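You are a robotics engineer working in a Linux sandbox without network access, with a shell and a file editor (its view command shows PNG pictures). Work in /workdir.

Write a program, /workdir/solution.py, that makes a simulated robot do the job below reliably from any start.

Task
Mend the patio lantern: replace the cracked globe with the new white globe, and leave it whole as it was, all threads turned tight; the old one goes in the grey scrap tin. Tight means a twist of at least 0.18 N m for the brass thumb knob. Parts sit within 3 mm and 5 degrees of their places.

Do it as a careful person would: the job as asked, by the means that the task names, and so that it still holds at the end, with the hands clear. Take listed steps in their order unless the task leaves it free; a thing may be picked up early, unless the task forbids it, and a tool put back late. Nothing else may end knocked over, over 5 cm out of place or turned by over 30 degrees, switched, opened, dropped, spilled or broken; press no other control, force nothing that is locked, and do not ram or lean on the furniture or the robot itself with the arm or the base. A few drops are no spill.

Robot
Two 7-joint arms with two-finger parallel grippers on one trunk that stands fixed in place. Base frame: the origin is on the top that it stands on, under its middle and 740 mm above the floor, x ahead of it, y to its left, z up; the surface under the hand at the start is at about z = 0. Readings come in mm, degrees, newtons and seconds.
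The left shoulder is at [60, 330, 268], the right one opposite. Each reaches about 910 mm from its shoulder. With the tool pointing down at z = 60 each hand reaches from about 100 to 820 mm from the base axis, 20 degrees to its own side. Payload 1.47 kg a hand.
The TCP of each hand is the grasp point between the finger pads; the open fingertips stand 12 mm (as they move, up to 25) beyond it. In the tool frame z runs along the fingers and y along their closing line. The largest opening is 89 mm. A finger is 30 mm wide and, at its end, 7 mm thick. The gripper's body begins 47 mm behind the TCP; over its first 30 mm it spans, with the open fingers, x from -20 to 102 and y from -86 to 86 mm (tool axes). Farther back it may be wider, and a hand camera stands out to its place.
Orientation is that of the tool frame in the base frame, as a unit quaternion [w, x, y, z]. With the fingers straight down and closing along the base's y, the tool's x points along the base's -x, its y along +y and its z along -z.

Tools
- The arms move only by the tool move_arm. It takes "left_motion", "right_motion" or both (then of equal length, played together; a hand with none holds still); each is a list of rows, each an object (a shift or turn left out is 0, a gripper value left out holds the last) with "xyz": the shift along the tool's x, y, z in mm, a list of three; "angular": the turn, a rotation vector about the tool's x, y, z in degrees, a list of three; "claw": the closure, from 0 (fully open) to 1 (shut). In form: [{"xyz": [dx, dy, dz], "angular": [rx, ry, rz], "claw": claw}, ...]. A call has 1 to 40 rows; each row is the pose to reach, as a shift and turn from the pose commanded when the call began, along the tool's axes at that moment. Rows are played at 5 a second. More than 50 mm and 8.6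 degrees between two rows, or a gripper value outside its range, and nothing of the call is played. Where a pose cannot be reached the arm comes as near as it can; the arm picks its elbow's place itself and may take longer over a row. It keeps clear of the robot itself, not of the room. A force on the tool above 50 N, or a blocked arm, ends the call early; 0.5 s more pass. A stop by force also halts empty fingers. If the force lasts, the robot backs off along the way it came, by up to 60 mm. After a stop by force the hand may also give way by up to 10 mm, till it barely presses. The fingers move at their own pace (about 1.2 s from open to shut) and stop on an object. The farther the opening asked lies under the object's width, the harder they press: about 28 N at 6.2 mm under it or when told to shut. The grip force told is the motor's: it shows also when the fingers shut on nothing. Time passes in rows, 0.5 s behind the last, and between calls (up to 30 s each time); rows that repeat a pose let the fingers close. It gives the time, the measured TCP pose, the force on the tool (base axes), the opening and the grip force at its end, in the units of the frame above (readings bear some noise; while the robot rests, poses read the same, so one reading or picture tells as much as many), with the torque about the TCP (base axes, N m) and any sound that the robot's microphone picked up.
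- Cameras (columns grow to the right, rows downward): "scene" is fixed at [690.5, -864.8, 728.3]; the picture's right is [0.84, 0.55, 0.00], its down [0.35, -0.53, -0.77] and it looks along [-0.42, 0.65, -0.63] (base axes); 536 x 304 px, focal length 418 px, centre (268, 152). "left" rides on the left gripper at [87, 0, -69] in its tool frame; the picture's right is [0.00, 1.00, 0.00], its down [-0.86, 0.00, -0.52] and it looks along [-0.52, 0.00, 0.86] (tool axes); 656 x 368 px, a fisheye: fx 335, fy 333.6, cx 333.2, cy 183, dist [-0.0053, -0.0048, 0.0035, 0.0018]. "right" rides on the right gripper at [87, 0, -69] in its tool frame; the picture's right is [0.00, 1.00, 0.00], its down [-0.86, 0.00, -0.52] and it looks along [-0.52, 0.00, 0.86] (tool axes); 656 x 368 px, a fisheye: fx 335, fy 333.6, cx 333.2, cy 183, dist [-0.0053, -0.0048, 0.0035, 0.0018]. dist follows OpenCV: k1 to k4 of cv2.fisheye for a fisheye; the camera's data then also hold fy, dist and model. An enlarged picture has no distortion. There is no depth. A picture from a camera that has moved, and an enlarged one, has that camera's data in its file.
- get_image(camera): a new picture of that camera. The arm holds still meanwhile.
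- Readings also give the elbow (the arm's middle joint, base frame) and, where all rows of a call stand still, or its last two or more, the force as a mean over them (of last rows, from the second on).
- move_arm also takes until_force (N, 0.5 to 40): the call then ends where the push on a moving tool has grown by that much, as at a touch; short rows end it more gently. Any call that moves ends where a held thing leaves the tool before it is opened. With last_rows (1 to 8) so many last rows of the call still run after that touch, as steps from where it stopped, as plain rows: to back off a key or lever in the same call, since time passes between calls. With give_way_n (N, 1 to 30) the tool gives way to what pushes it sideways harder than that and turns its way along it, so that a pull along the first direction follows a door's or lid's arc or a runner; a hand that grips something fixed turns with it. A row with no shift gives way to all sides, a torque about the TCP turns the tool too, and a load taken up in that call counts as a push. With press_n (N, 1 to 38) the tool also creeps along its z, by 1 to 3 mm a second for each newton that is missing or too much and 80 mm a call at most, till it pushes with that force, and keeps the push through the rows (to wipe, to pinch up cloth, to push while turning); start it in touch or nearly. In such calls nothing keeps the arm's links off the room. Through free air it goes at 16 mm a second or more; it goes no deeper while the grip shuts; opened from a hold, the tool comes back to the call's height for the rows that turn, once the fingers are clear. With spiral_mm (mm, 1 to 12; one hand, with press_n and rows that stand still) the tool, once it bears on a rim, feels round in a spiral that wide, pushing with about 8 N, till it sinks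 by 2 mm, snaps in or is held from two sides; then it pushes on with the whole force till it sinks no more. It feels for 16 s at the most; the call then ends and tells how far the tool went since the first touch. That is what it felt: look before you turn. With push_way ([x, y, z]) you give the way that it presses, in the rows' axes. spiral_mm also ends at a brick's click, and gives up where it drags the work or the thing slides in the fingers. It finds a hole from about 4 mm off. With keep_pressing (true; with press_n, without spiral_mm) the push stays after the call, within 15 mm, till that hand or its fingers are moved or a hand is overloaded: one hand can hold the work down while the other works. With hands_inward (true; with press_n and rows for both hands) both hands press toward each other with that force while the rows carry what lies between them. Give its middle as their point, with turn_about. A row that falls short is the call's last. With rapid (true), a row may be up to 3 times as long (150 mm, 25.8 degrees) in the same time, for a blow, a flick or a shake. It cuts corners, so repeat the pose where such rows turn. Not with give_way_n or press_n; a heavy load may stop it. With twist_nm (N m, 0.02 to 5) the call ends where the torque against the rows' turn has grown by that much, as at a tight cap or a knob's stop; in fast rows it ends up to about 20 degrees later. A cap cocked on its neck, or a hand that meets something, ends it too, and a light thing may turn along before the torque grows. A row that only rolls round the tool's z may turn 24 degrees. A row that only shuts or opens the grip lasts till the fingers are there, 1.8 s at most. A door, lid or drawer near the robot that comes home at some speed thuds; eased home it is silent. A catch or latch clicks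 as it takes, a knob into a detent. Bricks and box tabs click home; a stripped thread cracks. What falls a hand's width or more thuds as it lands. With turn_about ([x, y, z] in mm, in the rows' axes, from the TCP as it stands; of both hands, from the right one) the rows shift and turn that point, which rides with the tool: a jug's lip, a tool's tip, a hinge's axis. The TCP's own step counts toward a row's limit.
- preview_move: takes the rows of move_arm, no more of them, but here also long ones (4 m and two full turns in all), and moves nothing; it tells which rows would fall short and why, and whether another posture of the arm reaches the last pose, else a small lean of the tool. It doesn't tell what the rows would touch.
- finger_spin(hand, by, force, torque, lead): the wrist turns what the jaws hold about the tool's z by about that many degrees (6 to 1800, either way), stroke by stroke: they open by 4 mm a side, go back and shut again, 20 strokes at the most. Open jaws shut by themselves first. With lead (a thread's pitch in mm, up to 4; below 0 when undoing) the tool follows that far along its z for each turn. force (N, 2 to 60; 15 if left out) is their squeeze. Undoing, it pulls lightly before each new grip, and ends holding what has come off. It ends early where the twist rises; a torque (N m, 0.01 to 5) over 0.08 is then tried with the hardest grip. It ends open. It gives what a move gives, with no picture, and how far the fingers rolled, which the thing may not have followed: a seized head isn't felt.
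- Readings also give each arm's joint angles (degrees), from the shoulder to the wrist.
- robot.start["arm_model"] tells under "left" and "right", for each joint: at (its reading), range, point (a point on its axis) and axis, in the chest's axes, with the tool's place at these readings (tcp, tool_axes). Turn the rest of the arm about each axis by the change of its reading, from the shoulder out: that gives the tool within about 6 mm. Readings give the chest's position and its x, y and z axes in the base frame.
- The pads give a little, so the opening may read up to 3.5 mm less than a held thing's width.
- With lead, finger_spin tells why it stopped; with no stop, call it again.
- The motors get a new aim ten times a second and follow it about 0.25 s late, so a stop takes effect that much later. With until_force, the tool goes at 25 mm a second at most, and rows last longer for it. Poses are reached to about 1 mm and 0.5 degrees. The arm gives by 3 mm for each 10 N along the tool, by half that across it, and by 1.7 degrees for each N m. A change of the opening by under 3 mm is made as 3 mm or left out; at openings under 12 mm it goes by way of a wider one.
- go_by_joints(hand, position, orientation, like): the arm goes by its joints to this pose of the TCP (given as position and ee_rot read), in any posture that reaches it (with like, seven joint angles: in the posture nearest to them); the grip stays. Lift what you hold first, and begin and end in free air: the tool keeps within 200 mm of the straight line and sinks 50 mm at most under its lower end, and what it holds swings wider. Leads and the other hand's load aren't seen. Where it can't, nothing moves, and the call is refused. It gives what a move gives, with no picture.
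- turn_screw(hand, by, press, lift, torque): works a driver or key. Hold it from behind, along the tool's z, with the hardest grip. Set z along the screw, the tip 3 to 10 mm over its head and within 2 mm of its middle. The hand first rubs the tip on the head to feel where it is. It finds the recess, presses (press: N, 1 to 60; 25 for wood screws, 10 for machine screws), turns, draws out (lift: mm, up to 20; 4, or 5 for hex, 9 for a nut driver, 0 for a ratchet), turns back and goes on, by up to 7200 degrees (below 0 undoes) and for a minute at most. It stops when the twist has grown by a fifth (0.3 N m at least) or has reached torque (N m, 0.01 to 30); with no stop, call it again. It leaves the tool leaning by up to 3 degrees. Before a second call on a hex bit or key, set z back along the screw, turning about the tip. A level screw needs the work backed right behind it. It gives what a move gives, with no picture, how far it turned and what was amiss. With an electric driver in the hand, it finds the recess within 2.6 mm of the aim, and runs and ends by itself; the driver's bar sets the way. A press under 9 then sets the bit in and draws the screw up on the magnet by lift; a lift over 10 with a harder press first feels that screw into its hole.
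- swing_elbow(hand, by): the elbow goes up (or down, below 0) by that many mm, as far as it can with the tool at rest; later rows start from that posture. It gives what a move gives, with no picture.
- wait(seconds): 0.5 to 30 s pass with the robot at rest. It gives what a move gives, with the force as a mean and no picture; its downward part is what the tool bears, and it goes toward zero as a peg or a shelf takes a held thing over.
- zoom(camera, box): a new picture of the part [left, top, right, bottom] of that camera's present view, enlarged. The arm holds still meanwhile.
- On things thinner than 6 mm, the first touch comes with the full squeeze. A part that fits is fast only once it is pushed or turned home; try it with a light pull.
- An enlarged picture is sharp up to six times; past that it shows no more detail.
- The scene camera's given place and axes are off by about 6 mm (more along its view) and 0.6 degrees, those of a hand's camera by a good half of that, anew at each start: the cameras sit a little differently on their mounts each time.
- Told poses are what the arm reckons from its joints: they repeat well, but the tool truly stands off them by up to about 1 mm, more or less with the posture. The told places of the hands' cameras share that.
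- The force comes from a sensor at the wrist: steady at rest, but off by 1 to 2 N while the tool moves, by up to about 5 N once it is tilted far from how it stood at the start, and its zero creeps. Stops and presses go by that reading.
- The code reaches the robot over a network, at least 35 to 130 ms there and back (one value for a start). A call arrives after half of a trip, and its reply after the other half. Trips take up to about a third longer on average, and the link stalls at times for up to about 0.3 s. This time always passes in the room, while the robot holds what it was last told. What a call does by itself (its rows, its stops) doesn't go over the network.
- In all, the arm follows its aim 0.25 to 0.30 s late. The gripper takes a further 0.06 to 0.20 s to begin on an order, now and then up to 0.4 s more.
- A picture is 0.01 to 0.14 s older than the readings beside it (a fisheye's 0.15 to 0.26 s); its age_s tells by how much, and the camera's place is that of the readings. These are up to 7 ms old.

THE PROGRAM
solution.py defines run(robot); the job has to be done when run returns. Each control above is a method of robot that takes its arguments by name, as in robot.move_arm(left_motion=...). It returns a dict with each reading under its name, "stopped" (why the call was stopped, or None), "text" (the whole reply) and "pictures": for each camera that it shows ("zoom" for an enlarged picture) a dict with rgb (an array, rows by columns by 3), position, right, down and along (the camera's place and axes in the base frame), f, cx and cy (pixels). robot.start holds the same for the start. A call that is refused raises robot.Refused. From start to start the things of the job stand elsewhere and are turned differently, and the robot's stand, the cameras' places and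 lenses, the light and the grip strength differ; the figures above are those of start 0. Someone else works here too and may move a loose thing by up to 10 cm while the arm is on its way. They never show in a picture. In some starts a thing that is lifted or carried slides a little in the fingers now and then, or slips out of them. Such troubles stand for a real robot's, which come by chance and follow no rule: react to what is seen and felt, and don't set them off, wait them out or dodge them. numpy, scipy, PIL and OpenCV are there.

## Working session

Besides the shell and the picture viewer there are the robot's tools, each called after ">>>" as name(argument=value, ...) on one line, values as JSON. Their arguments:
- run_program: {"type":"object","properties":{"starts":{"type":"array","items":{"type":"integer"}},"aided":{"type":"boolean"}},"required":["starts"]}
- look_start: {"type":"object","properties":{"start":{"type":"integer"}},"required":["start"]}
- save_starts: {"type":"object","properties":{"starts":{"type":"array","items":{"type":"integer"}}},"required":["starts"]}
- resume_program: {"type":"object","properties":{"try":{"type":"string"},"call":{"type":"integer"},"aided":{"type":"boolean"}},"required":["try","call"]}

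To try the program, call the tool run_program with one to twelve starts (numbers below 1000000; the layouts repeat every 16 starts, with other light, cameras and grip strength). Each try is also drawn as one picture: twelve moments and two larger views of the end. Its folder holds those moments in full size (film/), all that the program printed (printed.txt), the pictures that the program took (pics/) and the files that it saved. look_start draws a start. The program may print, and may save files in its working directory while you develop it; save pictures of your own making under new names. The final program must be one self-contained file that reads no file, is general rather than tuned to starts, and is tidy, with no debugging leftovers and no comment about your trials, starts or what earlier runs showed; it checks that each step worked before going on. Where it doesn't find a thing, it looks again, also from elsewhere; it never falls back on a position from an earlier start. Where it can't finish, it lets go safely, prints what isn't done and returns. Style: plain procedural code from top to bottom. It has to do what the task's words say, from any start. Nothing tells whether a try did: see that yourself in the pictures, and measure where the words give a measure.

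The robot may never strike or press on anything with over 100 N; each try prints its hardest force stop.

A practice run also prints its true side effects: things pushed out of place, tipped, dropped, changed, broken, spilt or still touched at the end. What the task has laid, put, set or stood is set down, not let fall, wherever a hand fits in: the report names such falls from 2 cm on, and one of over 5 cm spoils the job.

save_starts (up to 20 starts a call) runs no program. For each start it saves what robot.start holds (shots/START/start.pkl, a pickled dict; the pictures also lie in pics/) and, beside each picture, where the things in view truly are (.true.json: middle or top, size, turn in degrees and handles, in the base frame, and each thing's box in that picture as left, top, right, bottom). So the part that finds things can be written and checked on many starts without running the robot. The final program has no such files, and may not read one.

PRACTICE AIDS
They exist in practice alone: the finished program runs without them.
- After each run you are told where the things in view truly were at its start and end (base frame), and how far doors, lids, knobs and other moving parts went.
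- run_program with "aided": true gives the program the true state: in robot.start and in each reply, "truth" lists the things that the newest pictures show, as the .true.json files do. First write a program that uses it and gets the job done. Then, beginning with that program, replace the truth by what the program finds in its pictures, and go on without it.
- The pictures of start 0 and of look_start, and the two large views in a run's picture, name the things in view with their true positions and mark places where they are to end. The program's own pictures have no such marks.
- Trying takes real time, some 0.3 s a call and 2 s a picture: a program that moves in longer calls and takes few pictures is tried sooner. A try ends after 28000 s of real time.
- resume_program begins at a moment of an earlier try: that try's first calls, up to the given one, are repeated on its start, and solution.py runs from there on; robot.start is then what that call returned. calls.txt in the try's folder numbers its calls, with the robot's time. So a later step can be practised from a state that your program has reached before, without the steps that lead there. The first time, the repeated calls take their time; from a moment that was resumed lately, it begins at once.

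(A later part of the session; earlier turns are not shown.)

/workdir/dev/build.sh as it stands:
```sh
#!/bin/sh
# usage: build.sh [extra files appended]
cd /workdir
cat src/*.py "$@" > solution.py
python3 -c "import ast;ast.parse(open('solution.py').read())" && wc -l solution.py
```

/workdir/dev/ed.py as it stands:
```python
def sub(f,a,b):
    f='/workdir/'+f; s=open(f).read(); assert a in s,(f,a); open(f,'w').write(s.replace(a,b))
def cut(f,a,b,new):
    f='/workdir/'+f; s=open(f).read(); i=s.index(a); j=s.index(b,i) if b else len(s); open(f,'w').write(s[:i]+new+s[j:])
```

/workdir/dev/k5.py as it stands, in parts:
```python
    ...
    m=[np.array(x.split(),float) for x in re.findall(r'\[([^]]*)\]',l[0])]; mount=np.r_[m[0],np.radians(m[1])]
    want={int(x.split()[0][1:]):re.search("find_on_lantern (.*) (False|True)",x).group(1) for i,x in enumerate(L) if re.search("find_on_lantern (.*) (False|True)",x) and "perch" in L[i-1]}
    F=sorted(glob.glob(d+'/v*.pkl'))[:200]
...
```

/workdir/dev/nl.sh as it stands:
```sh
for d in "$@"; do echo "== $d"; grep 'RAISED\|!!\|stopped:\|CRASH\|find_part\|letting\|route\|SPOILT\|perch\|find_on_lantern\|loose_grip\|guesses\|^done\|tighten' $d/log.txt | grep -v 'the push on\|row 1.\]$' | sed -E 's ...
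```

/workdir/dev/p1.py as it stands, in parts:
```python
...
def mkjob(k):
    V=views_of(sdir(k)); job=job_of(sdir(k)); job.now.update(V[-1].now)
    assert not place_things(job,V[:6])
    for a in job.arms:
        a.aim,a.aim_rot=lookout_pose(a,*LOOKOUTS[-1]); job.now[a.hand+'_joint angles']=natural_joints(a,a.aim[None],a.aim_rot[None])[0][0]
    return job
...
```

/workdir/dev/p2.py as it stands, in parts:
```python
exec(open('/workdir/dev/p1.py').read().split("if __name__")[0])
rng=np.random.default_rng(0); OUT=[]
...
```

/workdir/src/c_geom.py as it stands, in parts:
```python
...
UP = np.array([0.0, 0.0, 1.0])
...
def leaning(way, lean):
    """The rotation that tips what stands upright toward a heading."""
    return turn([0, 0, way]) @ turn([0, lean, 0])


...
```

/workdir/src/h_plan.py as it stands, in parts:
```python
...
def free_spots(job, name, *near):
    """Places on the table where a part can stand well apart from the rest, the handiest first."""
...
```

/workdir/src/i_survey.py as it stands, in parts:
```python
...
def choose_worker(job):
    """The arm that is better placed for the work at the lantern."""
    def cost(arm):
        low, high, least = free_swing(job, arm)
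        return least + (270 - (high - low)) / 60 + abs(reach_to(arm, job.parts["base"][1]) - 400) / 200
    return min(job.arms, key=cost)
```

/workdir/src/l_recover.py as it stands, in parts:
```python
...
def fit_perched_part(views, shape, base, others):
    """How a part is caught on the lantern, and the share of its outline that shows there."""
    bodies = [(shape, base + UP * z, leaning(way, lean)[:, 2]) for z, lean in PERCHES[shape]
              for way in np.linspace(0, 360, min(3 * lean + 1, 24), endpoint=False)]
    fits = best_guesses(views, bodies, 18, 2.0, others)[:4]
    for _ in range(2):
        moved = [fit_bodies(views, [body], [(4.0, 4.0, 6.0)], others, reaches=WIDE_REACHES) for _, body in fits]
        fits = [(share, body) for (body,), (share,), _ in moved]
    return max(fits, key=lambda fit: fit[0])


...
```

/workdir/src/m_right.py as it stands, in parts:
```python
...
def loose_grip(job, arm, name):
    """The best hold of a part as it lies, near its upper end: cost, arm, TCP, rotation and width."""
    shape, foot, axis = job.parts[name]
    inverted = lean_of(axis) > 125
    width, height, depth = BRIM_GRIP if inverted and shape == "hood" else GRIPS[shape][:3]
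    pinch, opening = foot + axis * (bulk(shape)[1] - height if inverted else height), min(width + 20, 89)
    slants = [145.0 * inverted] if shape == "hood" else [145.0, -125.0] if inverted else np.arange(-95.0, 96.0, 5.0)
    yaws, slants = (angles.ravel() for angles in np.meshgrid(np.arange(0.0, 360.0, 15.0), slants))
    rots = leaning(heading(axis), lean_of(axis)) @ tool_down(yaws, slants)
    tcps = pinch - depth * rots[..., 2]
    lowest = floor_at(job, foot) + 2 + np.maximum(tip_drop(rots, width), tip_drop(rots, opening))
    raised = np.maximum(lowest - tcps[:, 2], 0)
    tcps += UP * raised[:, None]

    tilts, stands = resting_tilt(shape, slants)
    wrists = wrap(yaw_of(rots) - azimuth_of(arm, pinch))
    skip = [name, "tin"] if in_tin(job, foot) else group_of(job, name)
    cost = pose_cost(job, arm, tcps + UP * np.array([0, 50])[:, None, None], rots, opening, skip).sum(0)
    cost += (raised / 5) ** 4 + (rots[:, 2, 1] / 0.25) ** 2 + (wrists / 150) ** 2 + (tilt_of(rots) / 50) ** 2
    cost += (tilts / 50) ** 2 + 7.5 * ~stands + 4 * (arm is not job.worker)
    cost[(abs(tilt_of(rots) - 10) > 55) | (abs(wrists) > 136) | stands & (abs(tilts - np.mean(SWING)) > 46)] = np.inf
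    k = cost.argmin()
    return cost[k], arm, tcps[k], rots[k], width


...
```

```bash
cd /workdir; sed -i 's/min(3 \* lean + 1, 24)/min(3 * lean + 1, 24 if lean < 40 else 40)/' src/l_recover.py; sed -i 's/(False|True)/(False)/g' dev/k5.py; for k in 9 14; do python3 dev/k5.py runs/032_start$k & done; wait;  for k in 3 7; do python3 dev/k5.py runs/032_start$k & done; wait; W=140 sh dev/nl.sh runs/032_start{3,7} | grep -v guesses | cut -c1-120 | tail -75
```

```text
032_start9 guard share 0.57 foot [  0.9  -3.3 104. ] lean 61.8/0 err [  5.6 -35.   39.8] 50s
032_start14 hood share 0.26 foot [  6.2   1.1 121.5] lean 11.3/0 err [ 133.1 -120.6  120.8] 23s
032_start14 guard share 0.66 foot [  6.3   4.1 105.6] lean 54.7/55 err [0.1 1.4 0.3] 48s
032_start3 hood share 0.24 foot [  2.9  -8.2 120.4] lean 4.6/180 err [ 110.6 -219.   119.9] 23s
#408 find_on_lantern knob True z145 knob err[0 -0 -0] tilt 19.4/22
#408 loose_grip knob left cost 0 [181 -142 173] tilt -9 roll 0.00
#408 loose_grip knob right cost 12 [190 -142 168] tilt -44 roll -0.24
#424 find_on_lantern hood True z121 hood err[0 -0 0] tilt 0.0/0
#430 grasp RAISED Mishap('the fingers missed the knob', 'knob')
   perch views 4 share 0.48 foot [0 -10 145] lean 4
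#440 find_on_lantern knob True z145 knob err[-147 33 145] tilt 0.0/0
#446 grasp RAISED Mishap('the fingers missed the knob', 'knob')
   perch views 4 share 0.47 foot [0 -10 145] lean 3
#456 find_on_lantern knob True z145 knob err[-148 33 145] tilt 0.0/0
#463 grasp RAISED Mishap('the fingers missed the knob', 'knob')
   perch views 4 share 0.47 foot [1 -10 146] lean 3
#473 find_on_lantern knob True z146 knob err[-148 33 145] tilt 0.0/0
#479 grasp RAISED Mishap('the fingers missed the knob', 'knob')
   perch views 4 share 0.48 foot [0 -9 145] lean 3
#489 find_on_lantern knob True z145 knob err[-148 34 144] tilt 0.0/0
#494 grasp RAISED Mishap('the fingers missed the knob', 'knob')
   perch views 4 share 0.47 foot [1 -10 145] lean 3
#504 find_on_lantern knob True z145 knob err[-148 34 145] tilt 0.0/0
#511 grasp RAISED Mishap('the fingers missed the knob', 'knob')
   perch views 4 share 0.46 foot [1 -9 145] lean 2
#521 find_on_lantern knob True z145 knob err[-148 34 144] tilt 0.0/0
#527 grasp RAISED Mishap('the fingers missed the knob', 'knob')
   perch views 4 share 0.45 foot [1 -10 145] lean 3
#537 find_on_lantern knob True z145 knob err[-148 34 145] tilt 0.0/0
#543 grasp RAISED Mishap('the fingers missed the knob', 'knob')
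   perch views 4 share 0.45 foot [1 -9 145] lean 3
#553 find_on_lantern knob True z145 knob err[-148 34 145] tilt 0.0/0
#558 grasp RAISED Mishap('the fingers missed the knob', 'knob')
stopped: the fingers missed the knob. Not done: tighten the knob
== runs/032_start7
SPOILT hood off off 3 tilt 3.3
#148 pick RAISED Mishap('the hood slipped out', 'hood')
#152 find_on_lantern hood True z121 hood err[0 0 0] tilt 0.0/0
SPOILT guard off off 5 tilt 0.4
#178 pick RAISED Mishap('the guard slipped out', 'guard')
   perch views 4 share 0.61 foot [-8 -4 107] lean 46
#188 find_on_lantern guard True z107 guard err[0 0 -0] tilt 45.7/46
#188 loose_grip guard left cost 0 [383 222 168] tilt 21 roll -0.00
#188 loose_grip guard right cost 11 [379 219 164] tilt -42 roll 0.36
#204 find_on_lantern old globe True z44 old globe err[1 0 0] tilt 0.0/0
SPOILT old globe off off 4 tilt 3.1
   !! 214 371 ['heard: thud']
#216 pick RAISED Mishap('the old globe slipped out', 'old globe')
#220 find_on_lantern old globe True z44 old globe err[0 0 0] tilt 0.0/0
SPOILT new globe on off 4 tilt 5.8
   !! 248 434 ['heard: thud']
#250 stack RAISED Mishap('the new globe slipped out', 'new globe')
#254 find_on_lantern new globe True z44 new globe err[0 0 0] tilt 0.0/0
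SPOILT guard on off 4 tilt 6.8
#266 stack RAISED Mishap('the guard slipped out', 'guard')
   perch views 4 share 0.43 foot [-3 -10 107] lean 46
#276 find_on_lantern guard True z107 guard err[-0 -1 -0] tilt 46.0/47
#276 loose_grip guard left cost 0 [433 187 168] tilt -21 roll 0.00
#276 loose_grip guard right cost 4 [433 187 168] tilt 21 roll -0.00
#292 find_on_lantern new globe True z44 new globe err[0 -0 0] tilt 0.0/0
#310 find_on_lantern guard True z44 guard err[0 1 -0] tilt 0.0/0
#318 travel RAISED Mishap('the hood slipped out', 'hood')
#337 find_part True sh1.00 [-0 -0 1] hood err[1 0 -0] tilt 0.1/0
#339 find_on_lantern guard True z44 guard err[1 0 -0] tilt 0.0/0
SPOILT hood on off 3 tilt 1.2
#350 stack RAISED Mishap('the hood slipped out', 'hood')
   perch views 4 share 0.82 foot [-0 0 144] lean 40
#360 find_on_lantern hood True z144 hood err[1 -0 0] tilt 39.9/40
#360 loose_grip hood left cost 20 [417 256 170] tilt 40 roll -0.00
#360 loose_grip hood right cost 43 [417 256 170] tilt -36 roll 0.32
#360 route to[417 256 227] n16 cost 5 at 15 ends 0 5.6
#377 find_on_lantern guard True z44 guard err[1 0 -0] tilt 0.0/0
#392 find_on_lantern hood True z121 hood err[0 0 0] tilt 0.0/0
SPOILT knob on off 2 tilt 3.8
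#404 stack RAISED Mishap('the knob slipped out', 'knob')
#408 find_on_lantern knob True z145 knob err[0 0 -0] tilt 0.0/0
#512 tighten True 0.23
#536 find_on_lantern knob True z141 knob err[0 1 0] tilt 0.0/0
done
```

```bash
cd /workdir; sed -i 's/min(3 \* lean + 1, 24 if lean < 40 else 40)/min(3 * lean + 1, 12 + lean \/\/ 2)/' src/l_recover.py; grep -n "12 + lean" src/l_recover.py; python3 dev/k5.py runs/032_start9; cp -r src bak/src_1230; sh dev/build.sh dev/trace.py dev/x_slip.py dev/wrap.py; python3 -c "import ast;ast.parse(open('solution.py').read())"
```

```text
117:              for way in np.linspace(0, 360, min(3 * lean + 1, 12 + lean // 2), endpoint=False)]
032_start9 guard share 0.57 foot [  0.9  -3.3 104. ] lean 61.8/0 err [  5.6 -35.   39.8] 47s
1992 solution.py
```

>>> run_program(starts=[0,3,4,9,14], aided=true)

```text
start 0: the program ran to its end; ended at 1693 s after 898 calls; force stops 0; side effects: none; picture: runs/033_start0/film.png
truly, at the start (base frame, mm): lantern base middle [411.0, -463.0, 74.0], turned -177.0 degrees; new white globe middle [497.0, -229.0, 35.0], turned -18.0 degrees; wire guard middle [411.0, -463.0, 82.0], turned -177.0 degrees; lantern hood middle [411.0, -463.0, 131.0], turned -177.0 degrees; brass thumb knob middle [411.0, -463.0, 151.0], turned -177.0 degrees; cracked globe middle [411.0, -463.0, 79.0], turned -177.0 degrees; lantern scrap top [226.0, 14.0, 4.0], turned -45.0 degrees; lantern leaflet middle [583.0, -19.0, 133.0], turned -31.0 degrees; grey scrap tin middle [226.0, 14.0, 15.0], turned -45.0 degrees
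truly, at the end (base frame, mm): lantern base middle [405.0, -461.0, 74.0], turned -179.0 degrees; new white globe middle [404.0, -461.0, 79.0], turned -58.0 degrees; wire guard middle [405.0, -461.0, 82.0], turned -172.0 degrees; lantern hood middle [405.0, -460.0, 131.0], turned 101.0 degrees; brass thumb knob middle [405.0, -461.0, 151.0], turned 76.0 degrees; cracked globe middle [226.0, 17.0, 39.0], turned -76.0 degrees; lantern scrap top [226.0, 14.0, 4.0], turned -45.0 degrees

start 3: the program ran to its end; ended at 845 s after 506 calls; force stops 0; side effects: none; picture: runs/033_start3/film.png
truly, at the start (base frame, mm): lantern base middle [172.0, -136.0, 74.0], turned -130.0 degrees; new white globe middle [408.0, -148.0, 35.0], turned -77.0 degrees; wire guard middle [172.0, -136.0, 82.0], turned -130.0 degrees; lantern hood middle [172.0, -136.0, 131.0], turned -130.0 degrees; brass thumb knob middle [172.0, -136.0, 151.0], turned -130.0 degrees; cracked globe middle [172.0, -136.0, 79.0], turned -130.0 degrees; lantern scrap top [370.0, 250.0, 4.0], turned -90.0 degrees; lantern leaflet middle [591.0, -60.0, 133.0], turned -94.0 degrees
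truly, at the end (base frame, mm): lantern base middle [167.0, -137.0, 74.0], turned -139.0 degrees; new white globe middle [168.0, -138.0, 79.0], turned -121.0 degrees; wire guard middle [169.0, -139.0, 82.0], turned -146.0 degrees; lantern hood middle [168.0, -137.0, 131.0], turned -115.0 degrees; brass thumb knob middle [167.0, -137.0, 151.0], turned -27.0 degrees; cracked globe middle [370.0, 252.0, 39.0], turned -66.0 degrees; lantern scrap top [370.0, 250.0, 4.0], turned -90.0 degrees

start 4: the program ran to its end; ended at 271 s after 160 calls; force stops 0; side effects: none; picture: runs/033_start4/film.png
truly, at the start (base frame, mm): lantern base middle [555.0, -119.0, 74.0], turned -107.0 degrees; new white globe middle [662.0, -231.0, 35.0], turned 7.0 degrees; wire guard middle [555.0, -119.0, 82.0], turned -107.0 degrees; lantern hood middle [555.0, -119.0, 131.0], turned -107.0 degrees; brass thumb knob middle [555.0, -119.0, 151.0], turned -107.0 degrees; cracked globe middle [555.0, -119.0, 79.0], turned -107.0 degrees; lantern scrap top [200.0, 20.0, 4.0], turned 0.0 degrees; lantern leaflet middle [360.0, 325.0, 133.0], turned 12.0 degrees
truly, at the end (base frame, mm): lantern base middle [553.0, -122.0, 74.0], turned -110.0 degrees; new white globe middle [662.0, -231.0, 35.0], turned 7.0 degrees; wire guard middle [553.0, -122.0, 82.0], turned -110.0 degrees; lantern hood middle [558.0, -118.0, 152.0], turned -86.0 degrees; brass thumb knob middle [464.0, -36.0, 10.0], turned 43.0 degrees; cracked globe middle [553.0, -122.0, 79.0], turned -110.0 degrees; lantern scrap top [200.0, 20.0, 4.0], turned 0.0 degrees

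start 9: the program ran to its end; ended at 978 s after 553 calls; force stops 0; side effects: none; picture: runs/033_start9/film.png
truly, at the start (base frame, mm): lantern base middle [568.0, -305.0, 74.0], turned -63.0 degrees; new white globe middle [726.0, -52.0, 35.0], turned 1.0 degrees; wire guard middle [568.0, -305.0, 82.0], turned -63.0 degrees; lantern hood middle [568.0, -305.0, 131.0], turned -63.0 degrees; brass thumb knob middle [568.0, -305.0, 151.0], turned -63.0 degrees; cracked globe middle [568.0, -305.0, 79.0], turned -63.0 degrees; lantern scrap top [300.0, 20.0, 4.0], turned 0.0 degrees; grey scrap tin middle [300.0, 20.0, 15.0], turned 0.0 degrees
truly, at the end (base frame, mm): lantern base middle [565.0, -306.0, 74.0], turned -63.0 degrees; new white globe middle [565.0, -306.0, 79.0], turned -23.0 degrees; wire guard middle [565.0, -307.0, 82.0], turned -112.0 degrees; lantern hood middle [565.0, -307.0, 131.0], turned -31.0 degrees; brass thumb knob middle [565.0, -306.0, 151.0], turned 49.0 degrees; cracked globe middle [299.0, 24.0, 39.0], turned -23.0 degrees; lantern scrap top [300.0, 20.0, 4.0], turned 0.0 degrees

start 14: the program ran to its end; ended at 789 s after 454 calls; force stops 0; side effects: none; picture: runs/033_start14/film.png
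truly, at the start (base frame, mm): lantern base middle [536.0, 217.0, 74.0], turned 82.0 degrees; new white globe middle [402.0, -103.0, 35.0], turned -41.0 degrees; wire guard middle [536.0, 217.0, 82.0], turned 82.0 degrees; lantern hood middle [536.0, 217.0, 131.0], turned 82.0 degrees; brass thumb knob middle [536.0, 217.0, 151.0], turned 82.0 degrees; cracked globe middle [536.0, 217.0, 79.0], turned 82.0 degrees; lantern scrap top [800.0, -20.0, 4.0], turned 180.0 degrees; lantern leaflet middle [680.0, -275.0, 133.0], turned -171.0 degrees
truly, at the end (base frame, mm): lantern base middle [529.0, 215.0, 74.0], turned 91.0 degrees; new white globe middle [529.0, 216.0, 79.0], turned 12.0 degrees; wire guard middle [528.0, 217.0, 82.0], turned 107.0 degrees; lantern hood middle [529.0, 215.0, 131.0], turned 79.0 degrees; brass thumb knob middle [529.0, 215.0, 151.0], turned -135.0 degrees; cracked globe middle [802.0, -21.0, 39.0], turned 106.0 degrees; lantern scrap top [800.0, -20.0, 4.0], turned -180.0 degrees
```

```bash
cd /workdir; W=150 sh dev/nl.sh runs/033_start4; tail -12 runs/033_start4/log.txt | cut -c1-200; W=110 sh dev/nl.sh runs/033_start0 | grep -v guesses | tail -62
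```

```text
== runs/033_start4
SPOILT hood off off 4 tilt 0.1
#144 pick RAISED Mishap('the hood slipped out', 'hood')
   perch views 4 share 0.93 foot [0 0 144] lean 38
#154 find_on_lantern hood True z144 hood err[-0 0 0] tilt 38.0/38
#154 loose_grip hood left cost 97 [569 -107 172] tilt -34 roll -0.31
#154 loose_grip hood right cost 207 [569 -107 172] tilt -38 roll 0.00
#154 take_loose RAISED Failure('there is no way to take the hood as it lies')
stopped: there is no way to take the hood as it lies. Not done: take off the hood; take off the guard; put the cracked globe in the tin; put on the ne
SPOILT hood off off 4.1 tilt 0.1
#144 t218 pick RAISED Mishap('the hood slipped out', 'hood')
trying again: the hood slipped out
   perch views 4 share 0.93 foot [0.3 0.1 144.5] lean 38
#154 t235 find_on_lantern hood True z144.5 hood err[-0.5 0.6 0.8] tilt 38.0/38
#154 t235 find_again hood DONE
#154 t235 loose_grip hood left cost 97.2 [569.2 -107.9 172.1] tilt -34 roll -0.31
#154 t235 loose_grip hood right cost 207.9 [569.2 -107.9 172.1] tilt -38 roll 0.00
#154 t235 take_loose RAISED Failure('there is no way to take the hood as it lies')
stopped: there is no way to take the hood as it lies. Not done: take off the hood; take off the guard; put the cracked globe in the tin; put on the new globe; put on the guard; put on the hood; tighte
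#158 t268 go_by_joints off [-0.2 0.2 0.3] like [0.3] drift 38
#159 t269 go_by_joints off [-0.1 0.1 0.1] like [0.1] drift 0
#198 find_on_lantern old globe True z49 old globe err[-1 0 -1] tilt 4.1/4
#198 loose_grip old globe left cost 18 [399 -459 119] tilt 52 roll -0.05
#198 loose_grip old globe right cost 0 [398 -472 125] tilt 3 roll -0.05
SPOILT new globe on off 3 tilt 2.8
   !! 238 428 ['heard: thud']
#240 stack RAISED Mishap('the new globe slipped out', 'new globe')
#244 find_on_lantern new globe True z44 new globe err[0 0 0] tilt 0.0/0
SPOILT guard on off 5 tilt 6.7
#255 stack RAISED Mishap('the guard slipped out', 'guard')
   perch views 4 share 0.66 foot [-9 -3 108] lean 38
#265 find_on_lantern guard True z108 guard err[-0 0 -0] tilt 37.6/38
#265 loose_grip guard left cost 32 [349 -473 170] tilt 40 roll -0.61
#265 loose_grip guard right cost 0 [355 -481 175] tilt 18 roll -0.00
#284 find_on_lantern new globe True z44 new globe err[-0 0 0] tilt 0.0/0
#300 find_on_lantern guard True z44 guard err[-1 0 -0] tilt 0.0/0
SPOILT hood on off 4 tilt 5.0
#312 stack RAISED Mishap('the hood slipped out', 'hood')
   perch views 4 share 0.25 foot [17 -6 135] lean 4
#322 find_on_lantern hood False z172 hood err[191 -47 171] tilt 4.9/180
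#334 find_part False sh0.18 [0 0 1] hood err[191 -47 -0] tilt 0.0/180
#346 find_part False sh0.19 [0 0 1] hood err[191 -47 -0] tilt 0.0/180
#365 find_part False sh0.35 [0 0 1] hood err[191 -47 -0] tilt 0.0/180
#382 find_part True sh0.79 [0 -0 -1] hood err[-0 0 -2] tilt 177.0/180
#382 loose_grip hood left cost 40 [211 -413 23] tilt -34 roll 0.05
#382 loose_grip hood right cost 11 [212 -418 22] tilt -32 roll -0.01
#464 find_part True sh0.77 [-0 -0 1] hood err[-0 -0 -2] tilt 0.0/0
#478 find_on_lantern guard True z44 guard err[-1 -0 -0] tilt 0.0/0
#517 stack RAISED Mishap('the hood does not go onto its seat', 'hood')
#528 find_on_lantern guard True z44 guard err[-0 0 -0] tilt 0.0/0
#546 find_on_lantern hood True z121 hood err[-1 0 0] tilt 0.0/0
#548 hover_over RAISED Mishap('the knob is not where it was', 'knob', 'knob')
#564 find_part True sh0.92 [0 0 1] knob err[-0 -0 -2] tilt 0.3/0
#564 loose_grip knob left cost 18 [350 -385 30] tilt 45 roll 0.01
#564 loose_grip knob right cost 1 [347 -393 30] tilt -15 roll -0.01
#581 find_on_lantern hood True z121 hood err[-0 0 0] tilt 0.0/0
#588 travel RAISED Mishap('the knob slipped out', 'knob')
#603 find_part True sh0.90 [0 0 1] knob err[-0 -0 -1] tilt 0.0/0
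#605 find_on_lantern hood True z121 hood err[-0 0 0] tilt 0.0/0
SPOILT knob on off 4 tilt 1.3
   !! 614 1157 ['heard: thud']
#616 stack RAISED Mishap('the knob slipped out', 'knob')
   perch views 4 share 0.49 foot [8 -3 145] lean 2
#626 find_on_lantern knob False z170 knob err[-108 66 170] tilt 1.1/180
#638 find_part False sh0.08 [0 0 1] knob err[-108 66 -0] tilt 0.0/180
#650 find_part True sh0.99 [0 0 -1] knob err[-1 0 -1] tilt 180.0/180
#650 loose_grip knob left cost 4115 [512 -522 28] tilt 55 roll -0.00
#650 loose_grip knob right cost 12 [526 -538 30] tilt -35 roll -0.00
#677 find_part True sh0.89 [0 -0 0] knob err[-0 0 0] tilt 85.6/85
#677 loose_grip knob left cost 60 [462 -298 30] tilt 9 roll 0.00
#677 loose_grip knob right cost 2 [466 -309 31] tilt -31 roll 0.00
#695 find_on_lantern hood True z121 hood err[-0 -0 0] tilt 0.0/0
#703 travel RAISED Mishap('the knob slipped out', 'knob')
#717 find_part True sh0.89 [0 -0 1] knob err[-1 0 -2] tilt 2.5/0
#719 find_on_lantern hood True z121 hood err[-0 0 0] tilt 0.0/0
#727 travel RAISED Mishap('the knob slipped out', 'knob')
#743 find_part True sh0.90 [0 -0 1] knob err[-0 0 -1] tilt 0.0/0
#745 find_on_lantern hood True z121 hood err[-0 -0 0] tilt 0.0/0
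#754 stack RAISED Mishap('the knob has slid in the fingers', 'knob')
#765 find_on_lantern hood True z121 hood err[-0 -0 0] tilt 0.0/0
#870 tighten True 0.23
#895 find_on_lantern knob True z141 knob err[-1 0 0] tilt 0.0/0
done
```

```bash
cd /workdir; cat dev/p1.py | head -30; cat src/h_plan.py
```

```text
exec(open('/workdir/dev/common.py').read())
def mkjob(k):
    V=views_of(sdir(k)); job=job_of(sdir(k)); job.now.update(V[-1].now)
    assert not place_things(job,V[:6])
    for a in job.arms:
        a.aim,a.aim_rot=lookout_pose(a,*LOOKOUTS[-1]); job.now[a.hand+'_joint angles']=natural_joints(a,a.aim[None],a.aim_rot[None])[0][0]
    return job
def desc(g,*feet): return '%s %.1f t%.0f w%s'%(g[1].hand[0],g[0],tilt_of(g[2][0]),[int(round(wrap(yaw_of(r)-azimuth_of(g[1],f)))) for r,f in zip(g[2],feet)])
if __name__=='__main__':
  for k in map(int,sys.argv[1:] or range(16)):
    job=mkjob(k); t0=time.time(); w=job.worker=choose_worker(job); L=job.parts['base'][1]
    out='%2d %s %s'%(k,w.hand[0],[tuple(round(x) for x in free_swing(job,a)) for a in job.arms])
    for n in ('knob','hood','guard'):
        f=job.parts[n][1]; S=free_spots(job,n,f)
        c=[(best_grip(job,[w],n,f,s),s) for s in S[:8]]; g,s=min(c,key=lambda x:x[0][0]+np.linalg.norm((x[1]-f)[:2])/100)
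        job.parts[n]=(n,s,UP); out+=' |%s d%.0f %s'%(n[0],np.linalg.norm((s-f)[:2]),desc(g,f,s))
    f=job.parts['old globe'][1]; T=job.tin[1]+UP*4
    out+=' |old '+desc(best_grip(job,[w],'old globe',f,T),f,T)+' or '+desc(best_grip(job,job.arms,'old globe',T),T)
    job.parts['old globe']=('globe',T,UP); G=job.parts['new globe'][1]
    out+=' |new '+desc(best_grip(job,[w],'new globe',G,f),G,f)+' or '+desc(best_grip(job,job.arms,'new globe',G),G)
    print(out.replace(', ',','),'%.1fs'%(time.time()-t0))

# ---------------------------------------------------------------- keeping clear

MARGIN = 25.0
WRISTS = np.arange(-135.0, 136.0, 15.0)    # turns of the camera away from the arm's own direction
FAIR = 4.0                                 # a pose that costs less needs no second thought
BLOCKED = 18.0                             # and one that costs more is not tried


def bulk(shape):
    """Radius and height of the cylinder round a shape."""
    return np.vstack(SECTIONS[shape]).max(0)


def middle_of(body):
    shape, foot, axis = body
    return foot + axis * bulk(shape)[1] / 2


def reversed_body(body):
    shape, foot, axis = body
    return shape, foot + axis * bulk(shape)[1], -axis


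def resting_body(shape, place, axis):
    """The body with this axis that has its middle over a place and its lowest point as high as that."""
    radii, heights = np.vstack(SECTIONS[shape]).T
    lowest = (heights * axis[2] - radii * np.hypot(*axis[:2])).min()
    return shape, place - axis * [1, 1, 0] * heights.max() / 2 - UP * lowest, axis


def outside(*excess):
    """Signed distance to a block, from how far points lie beyond its faces."""
    excess = np.stack(excess, -1)
    return np.linalg.norm(np.maximum(excess, 0), axis=-1) + np.minimum(excess.max(-1), 0)


def cylinder_gap(points, foot, axis, radius, height):
    z = (points - foot) @ axis
    r = np.sqrt(np.maximum(((points - foot) ** 2).sum(-1) - z * z, 0.0))
    return outside(r - radius, abs(z - height / 2) - height / 2)


def ball_gap(points, centres, radii):
    return (np.linalg.norm(points[..., None, :] - centres, axis=-1) - radii).min(-1)


def thing_gap(job, points, skip=()):
    """Distance from points to the nearest thing on the table, or to the robot's feet and mast."""
    gaps = [cylinder_gap(points, foot, axis, *bulk(shape))
            for name, (shape, foot, axis) in job.parts.items() if name not in skip]
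    gaps += [cylinder_gap(points, arm.points[1] * [1, 1, 0], UP, 62, 230) for arm in job.arms]
    gaps.append(cylinder_gap(points, np.zeros(3), UP, 62, 130))
    gaps.append(cylinder_gap(points, np.array([-15.0, 0, 100]), unit(np.array([-135.0, 0, 650])), 32, 700))
    if job.tin and "tin" not in skip:
        _, foot, way = job.tin
        local = (points - foot + 10 * UP) @ turn([0, 0, heading(way)])
        gaps.append(outside(*np.moveaxis(abs(local) - TIN, -1, 0)))
    if job.leaflet:
        foot, yaw = job.leaflet
        x, y, z = np.moveaxis((points - foot) @ turn([0, 0, yaw]), -1, 0)
        front, back, top = 0.5 * z - 0.866 * (y + 96), y + 0.147 * z - 96, z - 265
        gaps.append(outside(abs(x) - 210, np.maximum.reduce([front, back, top])) - 8)
    return np.min(gaps, axis=0)


def beyond(hull, points):
    """How far points lie outside a convex hull on the table."""
    return (points[..., :2] @ hull.equations[:, :2].T + hull.equations[:, 2]).max(-1)


def load_balls(arm):
    """Points round both ends of the held part, in the tool frame, with radius 0."""
    if not arm.holds:
        return np.zeros((0, 4))
    shape, foot, axis = arm.grip
    radius, height = bulk(shape)
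    points = foot + np.array(ring(radius, 0, height))[::2] @ frame_of(axis).T
    return np.column_stack([points, np.zeros(len(points))])


def posture_cost(job, arm, joints, opening, skip, load):
    """For postures: how near each comes to anything, to a joint's end, or to a straight elbow or wrist. 0 is best."""
    _, _, tcp, rot = forward(arm, joints)
    links, link_radii = link_balls(arm, joints)
    local = np.vstack([load, hand_balls(opening)])
    hand = tcp[:, None] + local[:, :3] @ rot.transpose(0, 2, 1)
    centres, radii = np.hstack([hand, links[:, 6:]]), np.append(local[:, 3], link_radii[6:])

    other = next(a for a in job.arms if a is not arm)
    other_links, other_radii = link_balls(other, reading(job, other, "joint angles")[None])
    other_hand = hand_balls(89.0)
    other_centres = np.vstack([other_links[0], other.aim + other_hand[:, :3] @ other.aim_rot.T])
    to_other = ball_gap(centres, other_centres, np.append(other_radii, other_hand[:, 3]))
    # The load and the fingers may come lower than the rest.
    to_table = centres[..., 2] + np.repeat([5, 40, 0], [len(load), 8, len(radii) - len(load) - 8])
    gap = np.min([thing_gap(job, centres, skip), to_other, to_table, -beyond(job.room, centres)], axis=0)
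    own = ball_gap(hand, links[:, None, :7], link_radii[:7]) - local[:, 3]
    gap = np.minimum((gap - radii).min(1), own.min(1))

    slack = np.minimum(joints - arm.limits[:, 0], arm.limits[:, 1] - joints).min(1)
    excess = [(MARGIN - gap) / 10, (10 - slack) / 5,
              (65 - joints[:, 3]) / 20, (abs(joints[:, 4]) - 90) / 10, (15 - joints[:, 5]) / 5]
    return (np.maximum(excess, 0) ** 2).sum(0)


def pose_cost(job, arm, tcp, rot, opening, skip=(), load=np.zeros((0, 4))):
    """The cost of an array of poses in their natural postures. Those near one at which the arm has balked cost more."""
    shape = tcp.shape[:-1]
    joints, miss = natural_joints(arm, tcp.reshape(-1, 3), np.broadcast_to(rot, shape + (3, 3)).reshape(-1, 3, 3))
    swung = np.maximum(abs(joints[:, 2]) - 30, 0) / 15
    cost = (posture_cost(job, arm, joints, opening, skip, load) + (miss / 2) ** 2 + swung ** 2).reshape(shape)
    for place, way in arm.balks:
        cost += 3 * np.exp(-(np.linalg.norm(tcp - place, axis=-1) / 60) ** 2 - 8 * (3 - (rot * way).sum((-1, -2))))
    return cost


def azimuth_of(arm, point):
    return heading(point - arm.points[1])


def reach_to(arm, point):
    return apart(point, arm.points[1])


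def cheapest_way(cost, start, end):
    """The cheapest chain of neighbouring cells from start to end."""
    total = np.full(cost.shape, np.inf)
    total[start] = 0.0
    for _ in range(2 * sum(cost.shape)):
        total = np.minimum(total, minimum_filter(total, 3, mode="nearest") + cost)
    way = [end]
    while way[-1] != start:
        corner = np.maximum(np.array(way[-1]) - 1, 0)
        around = total[tuple(slice(low, cell + 2) for low, cell in zip(corner, way[-1]))]
        way.append(tuple(corner + np.unravel_index(around.argmin(), around.shape)))
    return tuple(np.array(way[::-1]).T)


def route_through(job, arm, corners, tcp, rot, opening):
    """The cost and poses of the best way through corners (azimuth, radius, wrist, tilt); it may rise, sink and bend."""
    steps = [corners[0]]
    for a, b in zip(corners, corners[1:]):
        length = np.hypot(np.radians(b[0] - a[0]) * max(a[1], b[1]), b[1] - a[1])
        steps += [*np.linspace(a, b, int(max(length / 30, *abs(b - a)[2:] / 12)) + 3)[1:]]
    azimuth, radius, wrist, tilt = np.array(steps).T[..., None, None]
    bends = np.arange(-3, 4)[:, None] * min(4.0 * len(steps), 50.0)
    bulge = np.sin(np.linspace(0, np.pi, len(steps)))[:, None, None]
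    load = load_balls(arm)
    clearance = TIN[2] + 10 if arm.holds == "old globe" else 22
    floor = min(arm.aim[2], tcp[2], (clearance - load[:, :3] @ rot[2]).max() if arm.holds else np.inf)
    heights = np.unique([*np.arange(floor, 520, 25.0), arm.aim[2], tcp[2]])
    places = arm.points[1] * [1, 1, 0] + level(azimuth) * (radius + bends * bulge)[..., None] + UP * heights[:, None]
    rots = tool_down(azimuth + wrist, tilt)
    cost = pose_cost(job, arm, places, rots, opening, [arm.holds], load) + 0.02 + 0.0004 * abs(bends)
    cost += 0.0008 * heights if arm.holds else 0.01 * np.maximum(115 - heights, 0)
    first, last = np.searchsorted(heights, [arm.aim[2], tcp[2]])
    way = cheapest_way(cost, (0, 3, first), (len(steps) - 1, 3, last))

    points = np.vstack([arm.aim, places[way], tcp])
    points = (points[:-2] + 4 * points[1:-1] + points[2:]) / 6
    poses = [(arm.aim, arm.aim_rot), *zip(points[1:-1], rots[way[0][1:-1], 0, 0]), (tcp, rot)]
    return float(cost[way].sum()), [pose for a, b in zip(poses, poses[1:]) for pose in line(a, b, 45.0)]


def route(job, arm, tcp, rot, opening):
    """Poses that lead round the shoulder to a pose, clear of things: low with a load, else above all loose parts."""
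    first, last = (np.array([azimuth_of(arm, p), reach_to(arm, p), wrap(yaw_of(r) - azimuth_of(arm, p)), tilt_of(r)])
                   for p, r in ((arm.aim, arm.aim_rot), (tcp, rot)))
    plans = [[first, last]]
    if max(first[3], last[3]) > 10:    # with the tool upright on the way
        plans.append([first, first * [1, 1, 1, 0], last * [1, 1, 1, 0], last])
    if arm.holds and abs(first[2] - last[2]) > 30:    # turning at the lower end
        low, high = (first, last) if arm.aim[2] < tcp[2] else (last, first)
        plans.append([first, np.append(low[:2], high[2:]), last])
    _, poses = min((route_through(job, arm, corners, tcp, rot, opening) for corners in plans), key=lambda way: way[0])
    tcps, rots = map(np.array, zip((arm.aim, arm.aim_rot), *poses))
    cost = pose_cost(job, arm, tcps, rots, opening, [arm.holds], load_balls(arm))
    if cost.max() > max(BLOCKED, cost[0] + FAIR):
        raise NoWay("there is no clear way for the arm")
    return poses


def parts_on_lantern(job):
    return [name for name, (_, foot, _) in job.parts.items()
            if apart(foot, job.parts["base"][1]) < ON_POST and all(arm.holds != name for arm in job.arms)]


def slant_of(arm):
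    """The tool's tilt at which the held part is upright."""
    return np.degrees(np.arctan2(arm.grip[2][0], -arm.grip[2][2]))


def stances(job, arm, name, foot):
    """For each tilt that the part allows: the cost and best rotation to hold it standing at foot and to lift it."""
    width, height, depth, tilts = GRIPS[PARTS[name][0]]
    skip, rise = [name, "tin"] if foot[2] > 2 else [name], 60.0
    if foot[2] > 30:
        skip, rise = parts_on_lantern(job) + [name], POST_TOP + 12 - foot[2]
    if arm.holds:
        tilts = [slant_of(arm)]
    tilts = np.array(tilts, float)[:, None]
    rots = tool_down(azimuth_of(arm, foot) + WRISTS, tilts)
    tcps = foot + UP * (height + np.array([0, rise])[:, None, None, None]) - depth * rots[..., 2]
    cost = pose_cost(job, arm, tcps, rots, min(width + 30, 89), skip).sum(0) + (WRISTS / 150) ** 2 + (tilts / 40) ** 2
    return cost.min(1), rots[np.arange(len(rots)), cost.argmin(1)]


def best_grip(job, arms, name, *feet):
    """The cheapest way for one of the arms to hold a part at all these places: cost, arm and rotations."""
    choices = []
    for arm in arms:
        costs, rots = zip(*(stances(job, arm, name, foot) for foot in feet))
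        k = np.sum(costs, axis=0).argmin()
        choices.append((float(np.sum(costs, axis=0)[k]), arm, [r[k] for r in rots]))
    return min(choices, key=lambda choice: choice[0])


def free_swing(job, arm):
    """The widest range of WRISTS through which the hand can turn the knob, and the cost there."""
    foot = job.parts["base"][1]
    tcps = foot + UP * np.array([168.0, 185.0])[:, None, None] + np.zeros((len(WRISTS), 3))
    cost = pose_cost(job, arm, tcps, tool_down(azimuth_of(arm, foot) + WRISTS), 45.0, parts_on_lantern(job)).max(0)
    low = high = (cost + (WRISTS / 150) ** 2).argmin()
    free = np.append(cost < cost[low] + 1.0, False)
    while free[low - 1]:
        low -= 1
    while free[high + 1]:
        high += 1
    return WRISTS[low], WRISTS[high], float(cost[low:high + 1].min())


def free_spots(job, name, *near):
    """Places on the table where a part can stand well apart from the rest, the handiest first."""
    spots = np.dstack([GRID, np.zeros(GRID.shape[:2])])[::4, ::4][job.table[::4, ::4]]
    gap = thing_gap(job, spots + UP * 20, [name]) - bulk(PARTS[name][0])[0]
    way = sum(apart(spots, point) for point in near) / len(near)
    reach = reach_to(job.worker, spots)
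    order = np.argsort(way + 6 * np.maximum(60 - gap, 0) + 20 * np.maximum(abs(reach - 450) - 175, 0))
    chosen = []
    for spot in spots[order][gap[order] > 30]:
        if len(chosen) < 20 and all(np.linalg.norm(spot - other) > 50 for other in chosen):
            chosen.append(spot)
    if not chosen:
        raise Failure("there is no free spot for the " + name)
    return chosen
```

```bash
cd /workdir; cat > dev/p9.py <<'E'
exec(open('/workdir/dev/p1.py').read().split("if __name__")[0])
import inspect
src=open('/workdir/src/m_right.py').read()
for k in (4,11,3,14,0):
    job=mkjob(k); job.worker=choose_worker(job); L=job.parts['base'][1]
    for a in job.arms: a.balks=[]
    job.parts['knob']=('knob',free_spots(job,'knob',L)[0],UP)
    for alt in ('[0.0]','[-15.0, 0.0, 15.0]','[-25.0,-15.0, 0.0, 15.0,25.0]'):
        exec(src.replace('[145.0 * inverted] if shape == "hood"','([145.0] if inverted else %s) if shape == "hood"'%alt))
        out=[]
        for way in range(0,360,45):
            job.parts['hood']=('hood',L+UP*144.5,leaning(way,40)[:,2])
            out.append(min(loose_grip(job,a,'hood')[0] for a in job.arms))
        print(k,alt[:8],np.array(out))
E
python3 dev/p9.py
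```

```text
4 [0.0] [391.5   7.7   0.8   0.9   0.7   0.7   0.8   0.8]
4 [-15.0,  [0.5 0.6 0.5 0.6 0.4 0.4 0.5 0.5]
4 [-25.0,- [0.4 0.4 0.5 0.6 0.4 0.4 0.5 0.5]
11 [0.0] [0.8 0.7 0.7 3.9 0.9 4.9 4.7 0.8]
11 [-15.0,  [0.5 0.4 0.4 0.5 0.6 0.4 0.4 0.5]
11 [-25.0,- [0.5 0.4 0.4 0.5 0.6 0.4 0.4 0.5]
3 [0.0] [ 0.8  0.6  0.7  0.9  2.1 87.  15.2  0.9]
3 [-15.0,  [ 0.5  0.3  0.4  0.6  0.9 17.5  5.7  0.6]
3 [-25.0,- [0.5 0.3 0.4 0.6 0.9 5.3 4.3 0.6]
14 [0.0] [2.1 0.8 0.9 0.7 4.7 0.8 0.9 0.8]
14 [-15.0,  [0.3 0.5 0.6 0.4 0.3 0.5 0.6 0.4]
14 [-25.0,- [0.3 0.5 0.6 0.4 0.3 0.5 0.6 0.4]
0 [0.0] [0.7 0.8 0.9 1.7 4.6 0.8 0.9 0.7]
0 [-15.0,  [0.4 0.5 0.6 0.4 0.4 0.5 0.6 0.4]
0 [-25.0,- [0.4 0.5 0.6 0.4 0.4 0.5 0.6 0.4]
```

```bash
cd /workdir; python3 - <<'E'
exec(open('/workdir/dev/ed.py').read())
sub('src/m_right.py','''    slants = [145.0 * inverted] if shape == "hood" else [145.0, -125.0] if inverted else np.arange(-95.0, 96.0, 5.0)
''','''    if shape == "hood":
        slants = [145.0] if inverted else [-15.0, 0.0, 15.0]
    else:
        slants = [145.0, -125.0] if inverted else np.arange(-95.0, 96.0, 5.0)
''')
sub('src/m_right.py','''    cost += (tilts / 50) ** 2 + 7.5 * ~stands + 4 * (arm is not job.worker)
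''','''    cost += (tilts / np.where(stands & (shape == "hood"), 12, 50)) ** 2 + 7.5 * ~stands + 4 * (arm is not job.worker)
''')
E
sed -i "s/for alt in .*/for alt in ('x',):/" dev/p9.py; python3 dev/p9.py;  sh dev/build.sh dev/trace.py dev/x_slip.py dev/wrap.py
```

```text
4 x [2.  2.  0.8 0.9 0.7 0.7 0.8 0.8]
11 x [0.8 0.7 0.7 2.  0.9 1.8 1.8 0.8]
3 x [ 0.8  0.6  0.7  0.9  2.1 19.   7.2  0.9]
14 x [1.8 0.8 0.9 0.7 1.8 0.8 0.9 0.8]
0 x [0.7 0.8 0.9 1.7 1.8 0.8 0.9 0.7]
1995 solution.py
```

>>> run_program(starts=[4,11,15,6], aided=true)

```text
start 4: the program ran to its end; ended at 674 s after 428 calls; force stops 0; side effects: none; picture: runs/034_start4/film.png
truly, at the start (base frame, mm): lantern base middle [555.0, -119.0, 74.0], turned -107.0 degrees; new white globe middle [662.0, -231.0, 35.0], turned 7.0 degrees; wire guard middle [555.0, -119.0, 82.0], turned -107.0 degrees; lantern hood middle [555.0, -119.0, 131.0], turned -107.0 degrees; brass thumb knob middle [555.0, -119.0, 151.0], turned -107.0 degrees; cracked globe middle [555.0, -119.0, 79.0], turned -107.0 degrees; lantern scrap top [200.0, 20.0, 4.0], turned 0.0 degrees; lantern leaflet middle [360.0, 325.0, 133.0], turned 12.0 degrees
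truly, at the end (base frame, mm): lantern base middle [547.0, -119.0, 74.0], turned -102.0 degrees; new white globe middle [547.0, -119.0, 79.0], turned 28.0 degrees; wire guard middle [547.0, -120.0, 82.0], turned -111.0 degrees; lantern hood middle [547.0, -118.0, 131.0], turned -86.0 degrees; brass thumb knob middle [547.0, -119.0, 151.0], turned -69.0 degrees; cracked globe middle [201.0, 21.0, 39.0], turned -72.0 degrees; lantern scrap top [200.0, 20.0, 4.0], turned 0.0 degrees

start 11: the program ran to its end; ended at 530 s after 251 calls; force stops 0; side effects: none; picture: runs/034_start11/film.png
truly, at the start (base frame, mm): lantern base middle [237.0, 108.0, 74.0], turned 48.0 degrees; new white globe middle [519.0, -103.0, 35.0], turned -68.0 degrees; wire guard middle [237.0, 108.0, 82.0], turned 48.0 degrees; lantern hood middle [237.0, 108.0, 131.0], turned 48.0 degrees; brass thumb knob middle [237.0, 108.0, 151.0], turned 48.0 degrees; cracked globe middle [237.0, 108.0, 79.0], turned 48.0 degrees; lantern scrap top [800.0, -20.0, 4.0], turned 180.0 degrees
truly, at the end (base frame, mm): lantern base middle [240.0, 100.0, 74.0], turned 47.0 degrees; new white globe middle [519.0, -103.0, 35.0], turned -68.0 degrees; wire guard middle [240.0, 99.0, 82.0], turned 47.0 degrees; lantern hood middle [374.0, -81.0, 11.0], turned 111.0 degrees; brass thumb knob middle [126.0, 157.0, 10.0], turned -132.0 degrees; cracked globe middle [240.0, 99.0, 79.0], turned 47.0 degrees; lantern scrap top [800.0, -20.0, 4.0], turned 180.0 degrees

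start 15: the program ran to its end; ended at 439 s after 238 calls; force stops 0; side effects: none; picture: runs/034_start15/film.png
truly, at the start (base frame, mm): lantern base middle [737.0, -170.0, 74.0], turned -124.0 degrees; new white globe middle [615.0, -108.0, 35.0], turned 54.0 degrees; wire guard middle [737.0, -170.0, 82.0], turned -124.0 degrees; lantern hood middle [737.0, -170.0, 131.0], turned -124.0 degrees; brass thumb knob middle [737.0, -170.0, 151.0], turned -124.0 degrees; cracked globe middle [737.0, -170.0, 79.0], turned -124.0 degrees; lantern scrap top [300.0, 20.0, 4.0], turned 0.0 degrees; lantern leaflet middle [530.0, 279.0, 133.0], turned -20.0 degrees; grey scrap tin middle [300.0, 20.0, 15.0], turned 0.0 degrees
truly, at the end (base frame, mm): lantern base middle [736.0, -174.0, 74.0], turned -116.0 degrees; new white globe middle [624.0, -68.0, 35.0], turned 45.0 degrees; wire guard middle [736.0, -174.0, 82.0], turned -113.0 degrees; lantern hood middle [878.0, -252.0, 11.0], turned -134.0 degrees; brass thumb knob middle [465.0, -130.0, 10.0], turned -176.0 degrees; cracked globe middle [736.0, -175.0, 79.0], turned -115.0 degrees; lantern scrap top [300.0, 20.0, 4.0], turned 0.0 degrees

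start 6: the program ran to its end; ended at 797 s after 476 calls; force stops 0; side effects: none; picture: runs/034_start6/film.png
truly, at the start (base frame, mm): lantern base middle [386.0, 208.0, 74.0], turned 66.0 degrees; new white globe middle [432.0, 96.0, 35.0], turned -92.0 degrees; wire guard middle [386.0, 208.0, 82.0], turned 66.0 degrees; lantern hood middle [386.0, 208.0, 131.0], turned 66.0 degrees; brass thumb knob middle [386.0, 208.0, 151.0], turned 66.0 degrees; cracked globe middle [386.0, 208.0, 79.0], turned 66.0 degrees; lantern scrap top [800.0, -20.0, 4.0], turned 180.0 degrees
truly, at the end (base frame, mm): lantern base middle [379.0, 209.0, 74.0], turned 64.0 degrees; new white globe middle [379.0, 209.0, 79.0], turned -72.0 degrees; wire guard middle [380.0, 210.0, 82.0], turned 24.0 degrees; lantern hood middle [378.0, 208.0, 131.0], turned 92.0 degrees; brass thumb knob middle [379.0, 209.0, 151.0], turned -145.0 degrees; cracked globe middle [801.0, -19.0, 39.0], turned 112.0 degrees; lantern scrap top [800.0, -20.0, 4.0], turned -180.0 degrees
```

```bash
cd /workdir; W=150 sh dev/nl.sh runs/034_start11 runs/034_start15; W=110 sh dev/nl.sh runs/034_start4 | head -12
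```

```text
== runs/034_start11
SPOILT hood off off 4 tilt 5.1
#163 pick RAISED Mishap('the hood slipped out', 'hood')
   perch views 4 share 0.25 foot [2 5 120] lean 11
#173 find_on_lantern hood False z171 hood err[-134 173 170] tilt 5.1/180
   guesses 1.00[187 127] 0.76[178 190]
#191 find_part False sh0.12 [0 0 1] hood err[-134 173 -0] tilt 0.0/180
   guesses 0.24[444 -31] 0.24[294 103]
#209 find_part False sh0.23 [0 0 1] hood err[-134 173 -0] tilt 0.0/180
   guesses 0.29[284 131]
#221 find_part False sh0.20 [0 0 1] hood err[-134 173 -0] tilt 0.0/180
   guesses 0.42[138 128]
#233 find_part False sh0.17 [0 0 1] hood err[-134 173 -0] tilt 0.0/180
   guesses 0.36[185 88]
#245 find_part False sh0.23 [0 0 1] hood err[-134 173 -0] tilt 0.0/180
#245 find_again RAISED Failure('dev: search cut short')
stopped: dev: search cut short. Not done: take off the hood; take off the guard; put the cracked globe in the tin; put on the new globe; put on the gu
== runs/034_start15
#130 travel RAISED Mishap('the knob slipped out', 'knob')
   guesses 0.89[578 -119] 0.73[641 -68] 0.62[596 -53]
#146 find_part True sh0.90 [-0 0 0] knob err[1 -0 0] tilt 85.5/85
#146 loose_grip knob left cost 45 [567 -116 31] tilt 31 roll -0.00
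#146 loose_grip knob right cost 12 [562 -113 27] tilt 61 roll -0.00
#146 route to[562 -113 64] n32 cost 5 at 31 ends 0 5.0
#166 find_on_lantern hood True z121 hood err[1 -2 0] tilt 0.0/0
#173 lift RAISED Mishap('the hood slipped out', 'hood')
#177 find_on_lantern hood True z121 hood err[0 -1 0] tilt 0.0/0
#184 lift RAISED Mishap('the hood slipped out', 'hood')
#188 find_on_lantern hood True z121 hood err[1 -1 0] tilt 0.0/0
SPOILT hood off off 4 tilt 2.1
#198 pick RAISED Mishap('the hood slipped out', 'hood')
   perch views 4 share 0.29 foot [2 1 118] lean 4
#208 find_on_lantern hood False z170 hood err[-138 73 170] tilt 2.2/180
   guesses 0.00[714 -305]
#220 find_part False sh0.11 [0 0 1] hood err[-138 73 -0] tilt 0.0/180
   guesses 0.96[878 -251]
#232 find_part True sh0.92 [-0 -0 -1] hood err[1 -2 -1] tilt 180.0/180
#232 loose_grip hood left cost 19046 [879 -251 24] tilt -35 roll -0.00
#232 loose_grip hood right cost 115 [877 -257 24] tilt -35 roll 0.00
#232 take_loose RAISED Failure('there is no way to take the hood as it lies')
stopped: there is no way to take the hood as it lies. Not done: take off the hood; take off the guard; put the cracked globe in the tin; put on the ne
== runs/034_start4
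SPOILT hood off off 2 tilt 6.5
#147 pick RAISED Mishap('the hood slipped out', 'hood')
#151 find_on_lantern hood True z121 hood err[-1 0 0] tilt 0.0/0
SPOILT guard off off 5 tilt 2.2
#176 pick RAISED Mishap('the guard slipped out', 'guard')
   perch views 4 share 0.57 foot [10 -0 107] lean 36
#186 find_on_lantern guard True z107 guard err[-0 -0 -0] tilt 36.5/37
#186 loose_grip guard left cost 17 [600 -110 168] tilt 55 roll 0.51
#186 loose_grip guard right cost 0 [606 -123 176] tilt -11 roll 0.00
#202 find_on_lantern old globe True z44 old globe err[-0 0 0] tilt 0.0/0
SPOILT old globe off off 4 tilt 4.2
```

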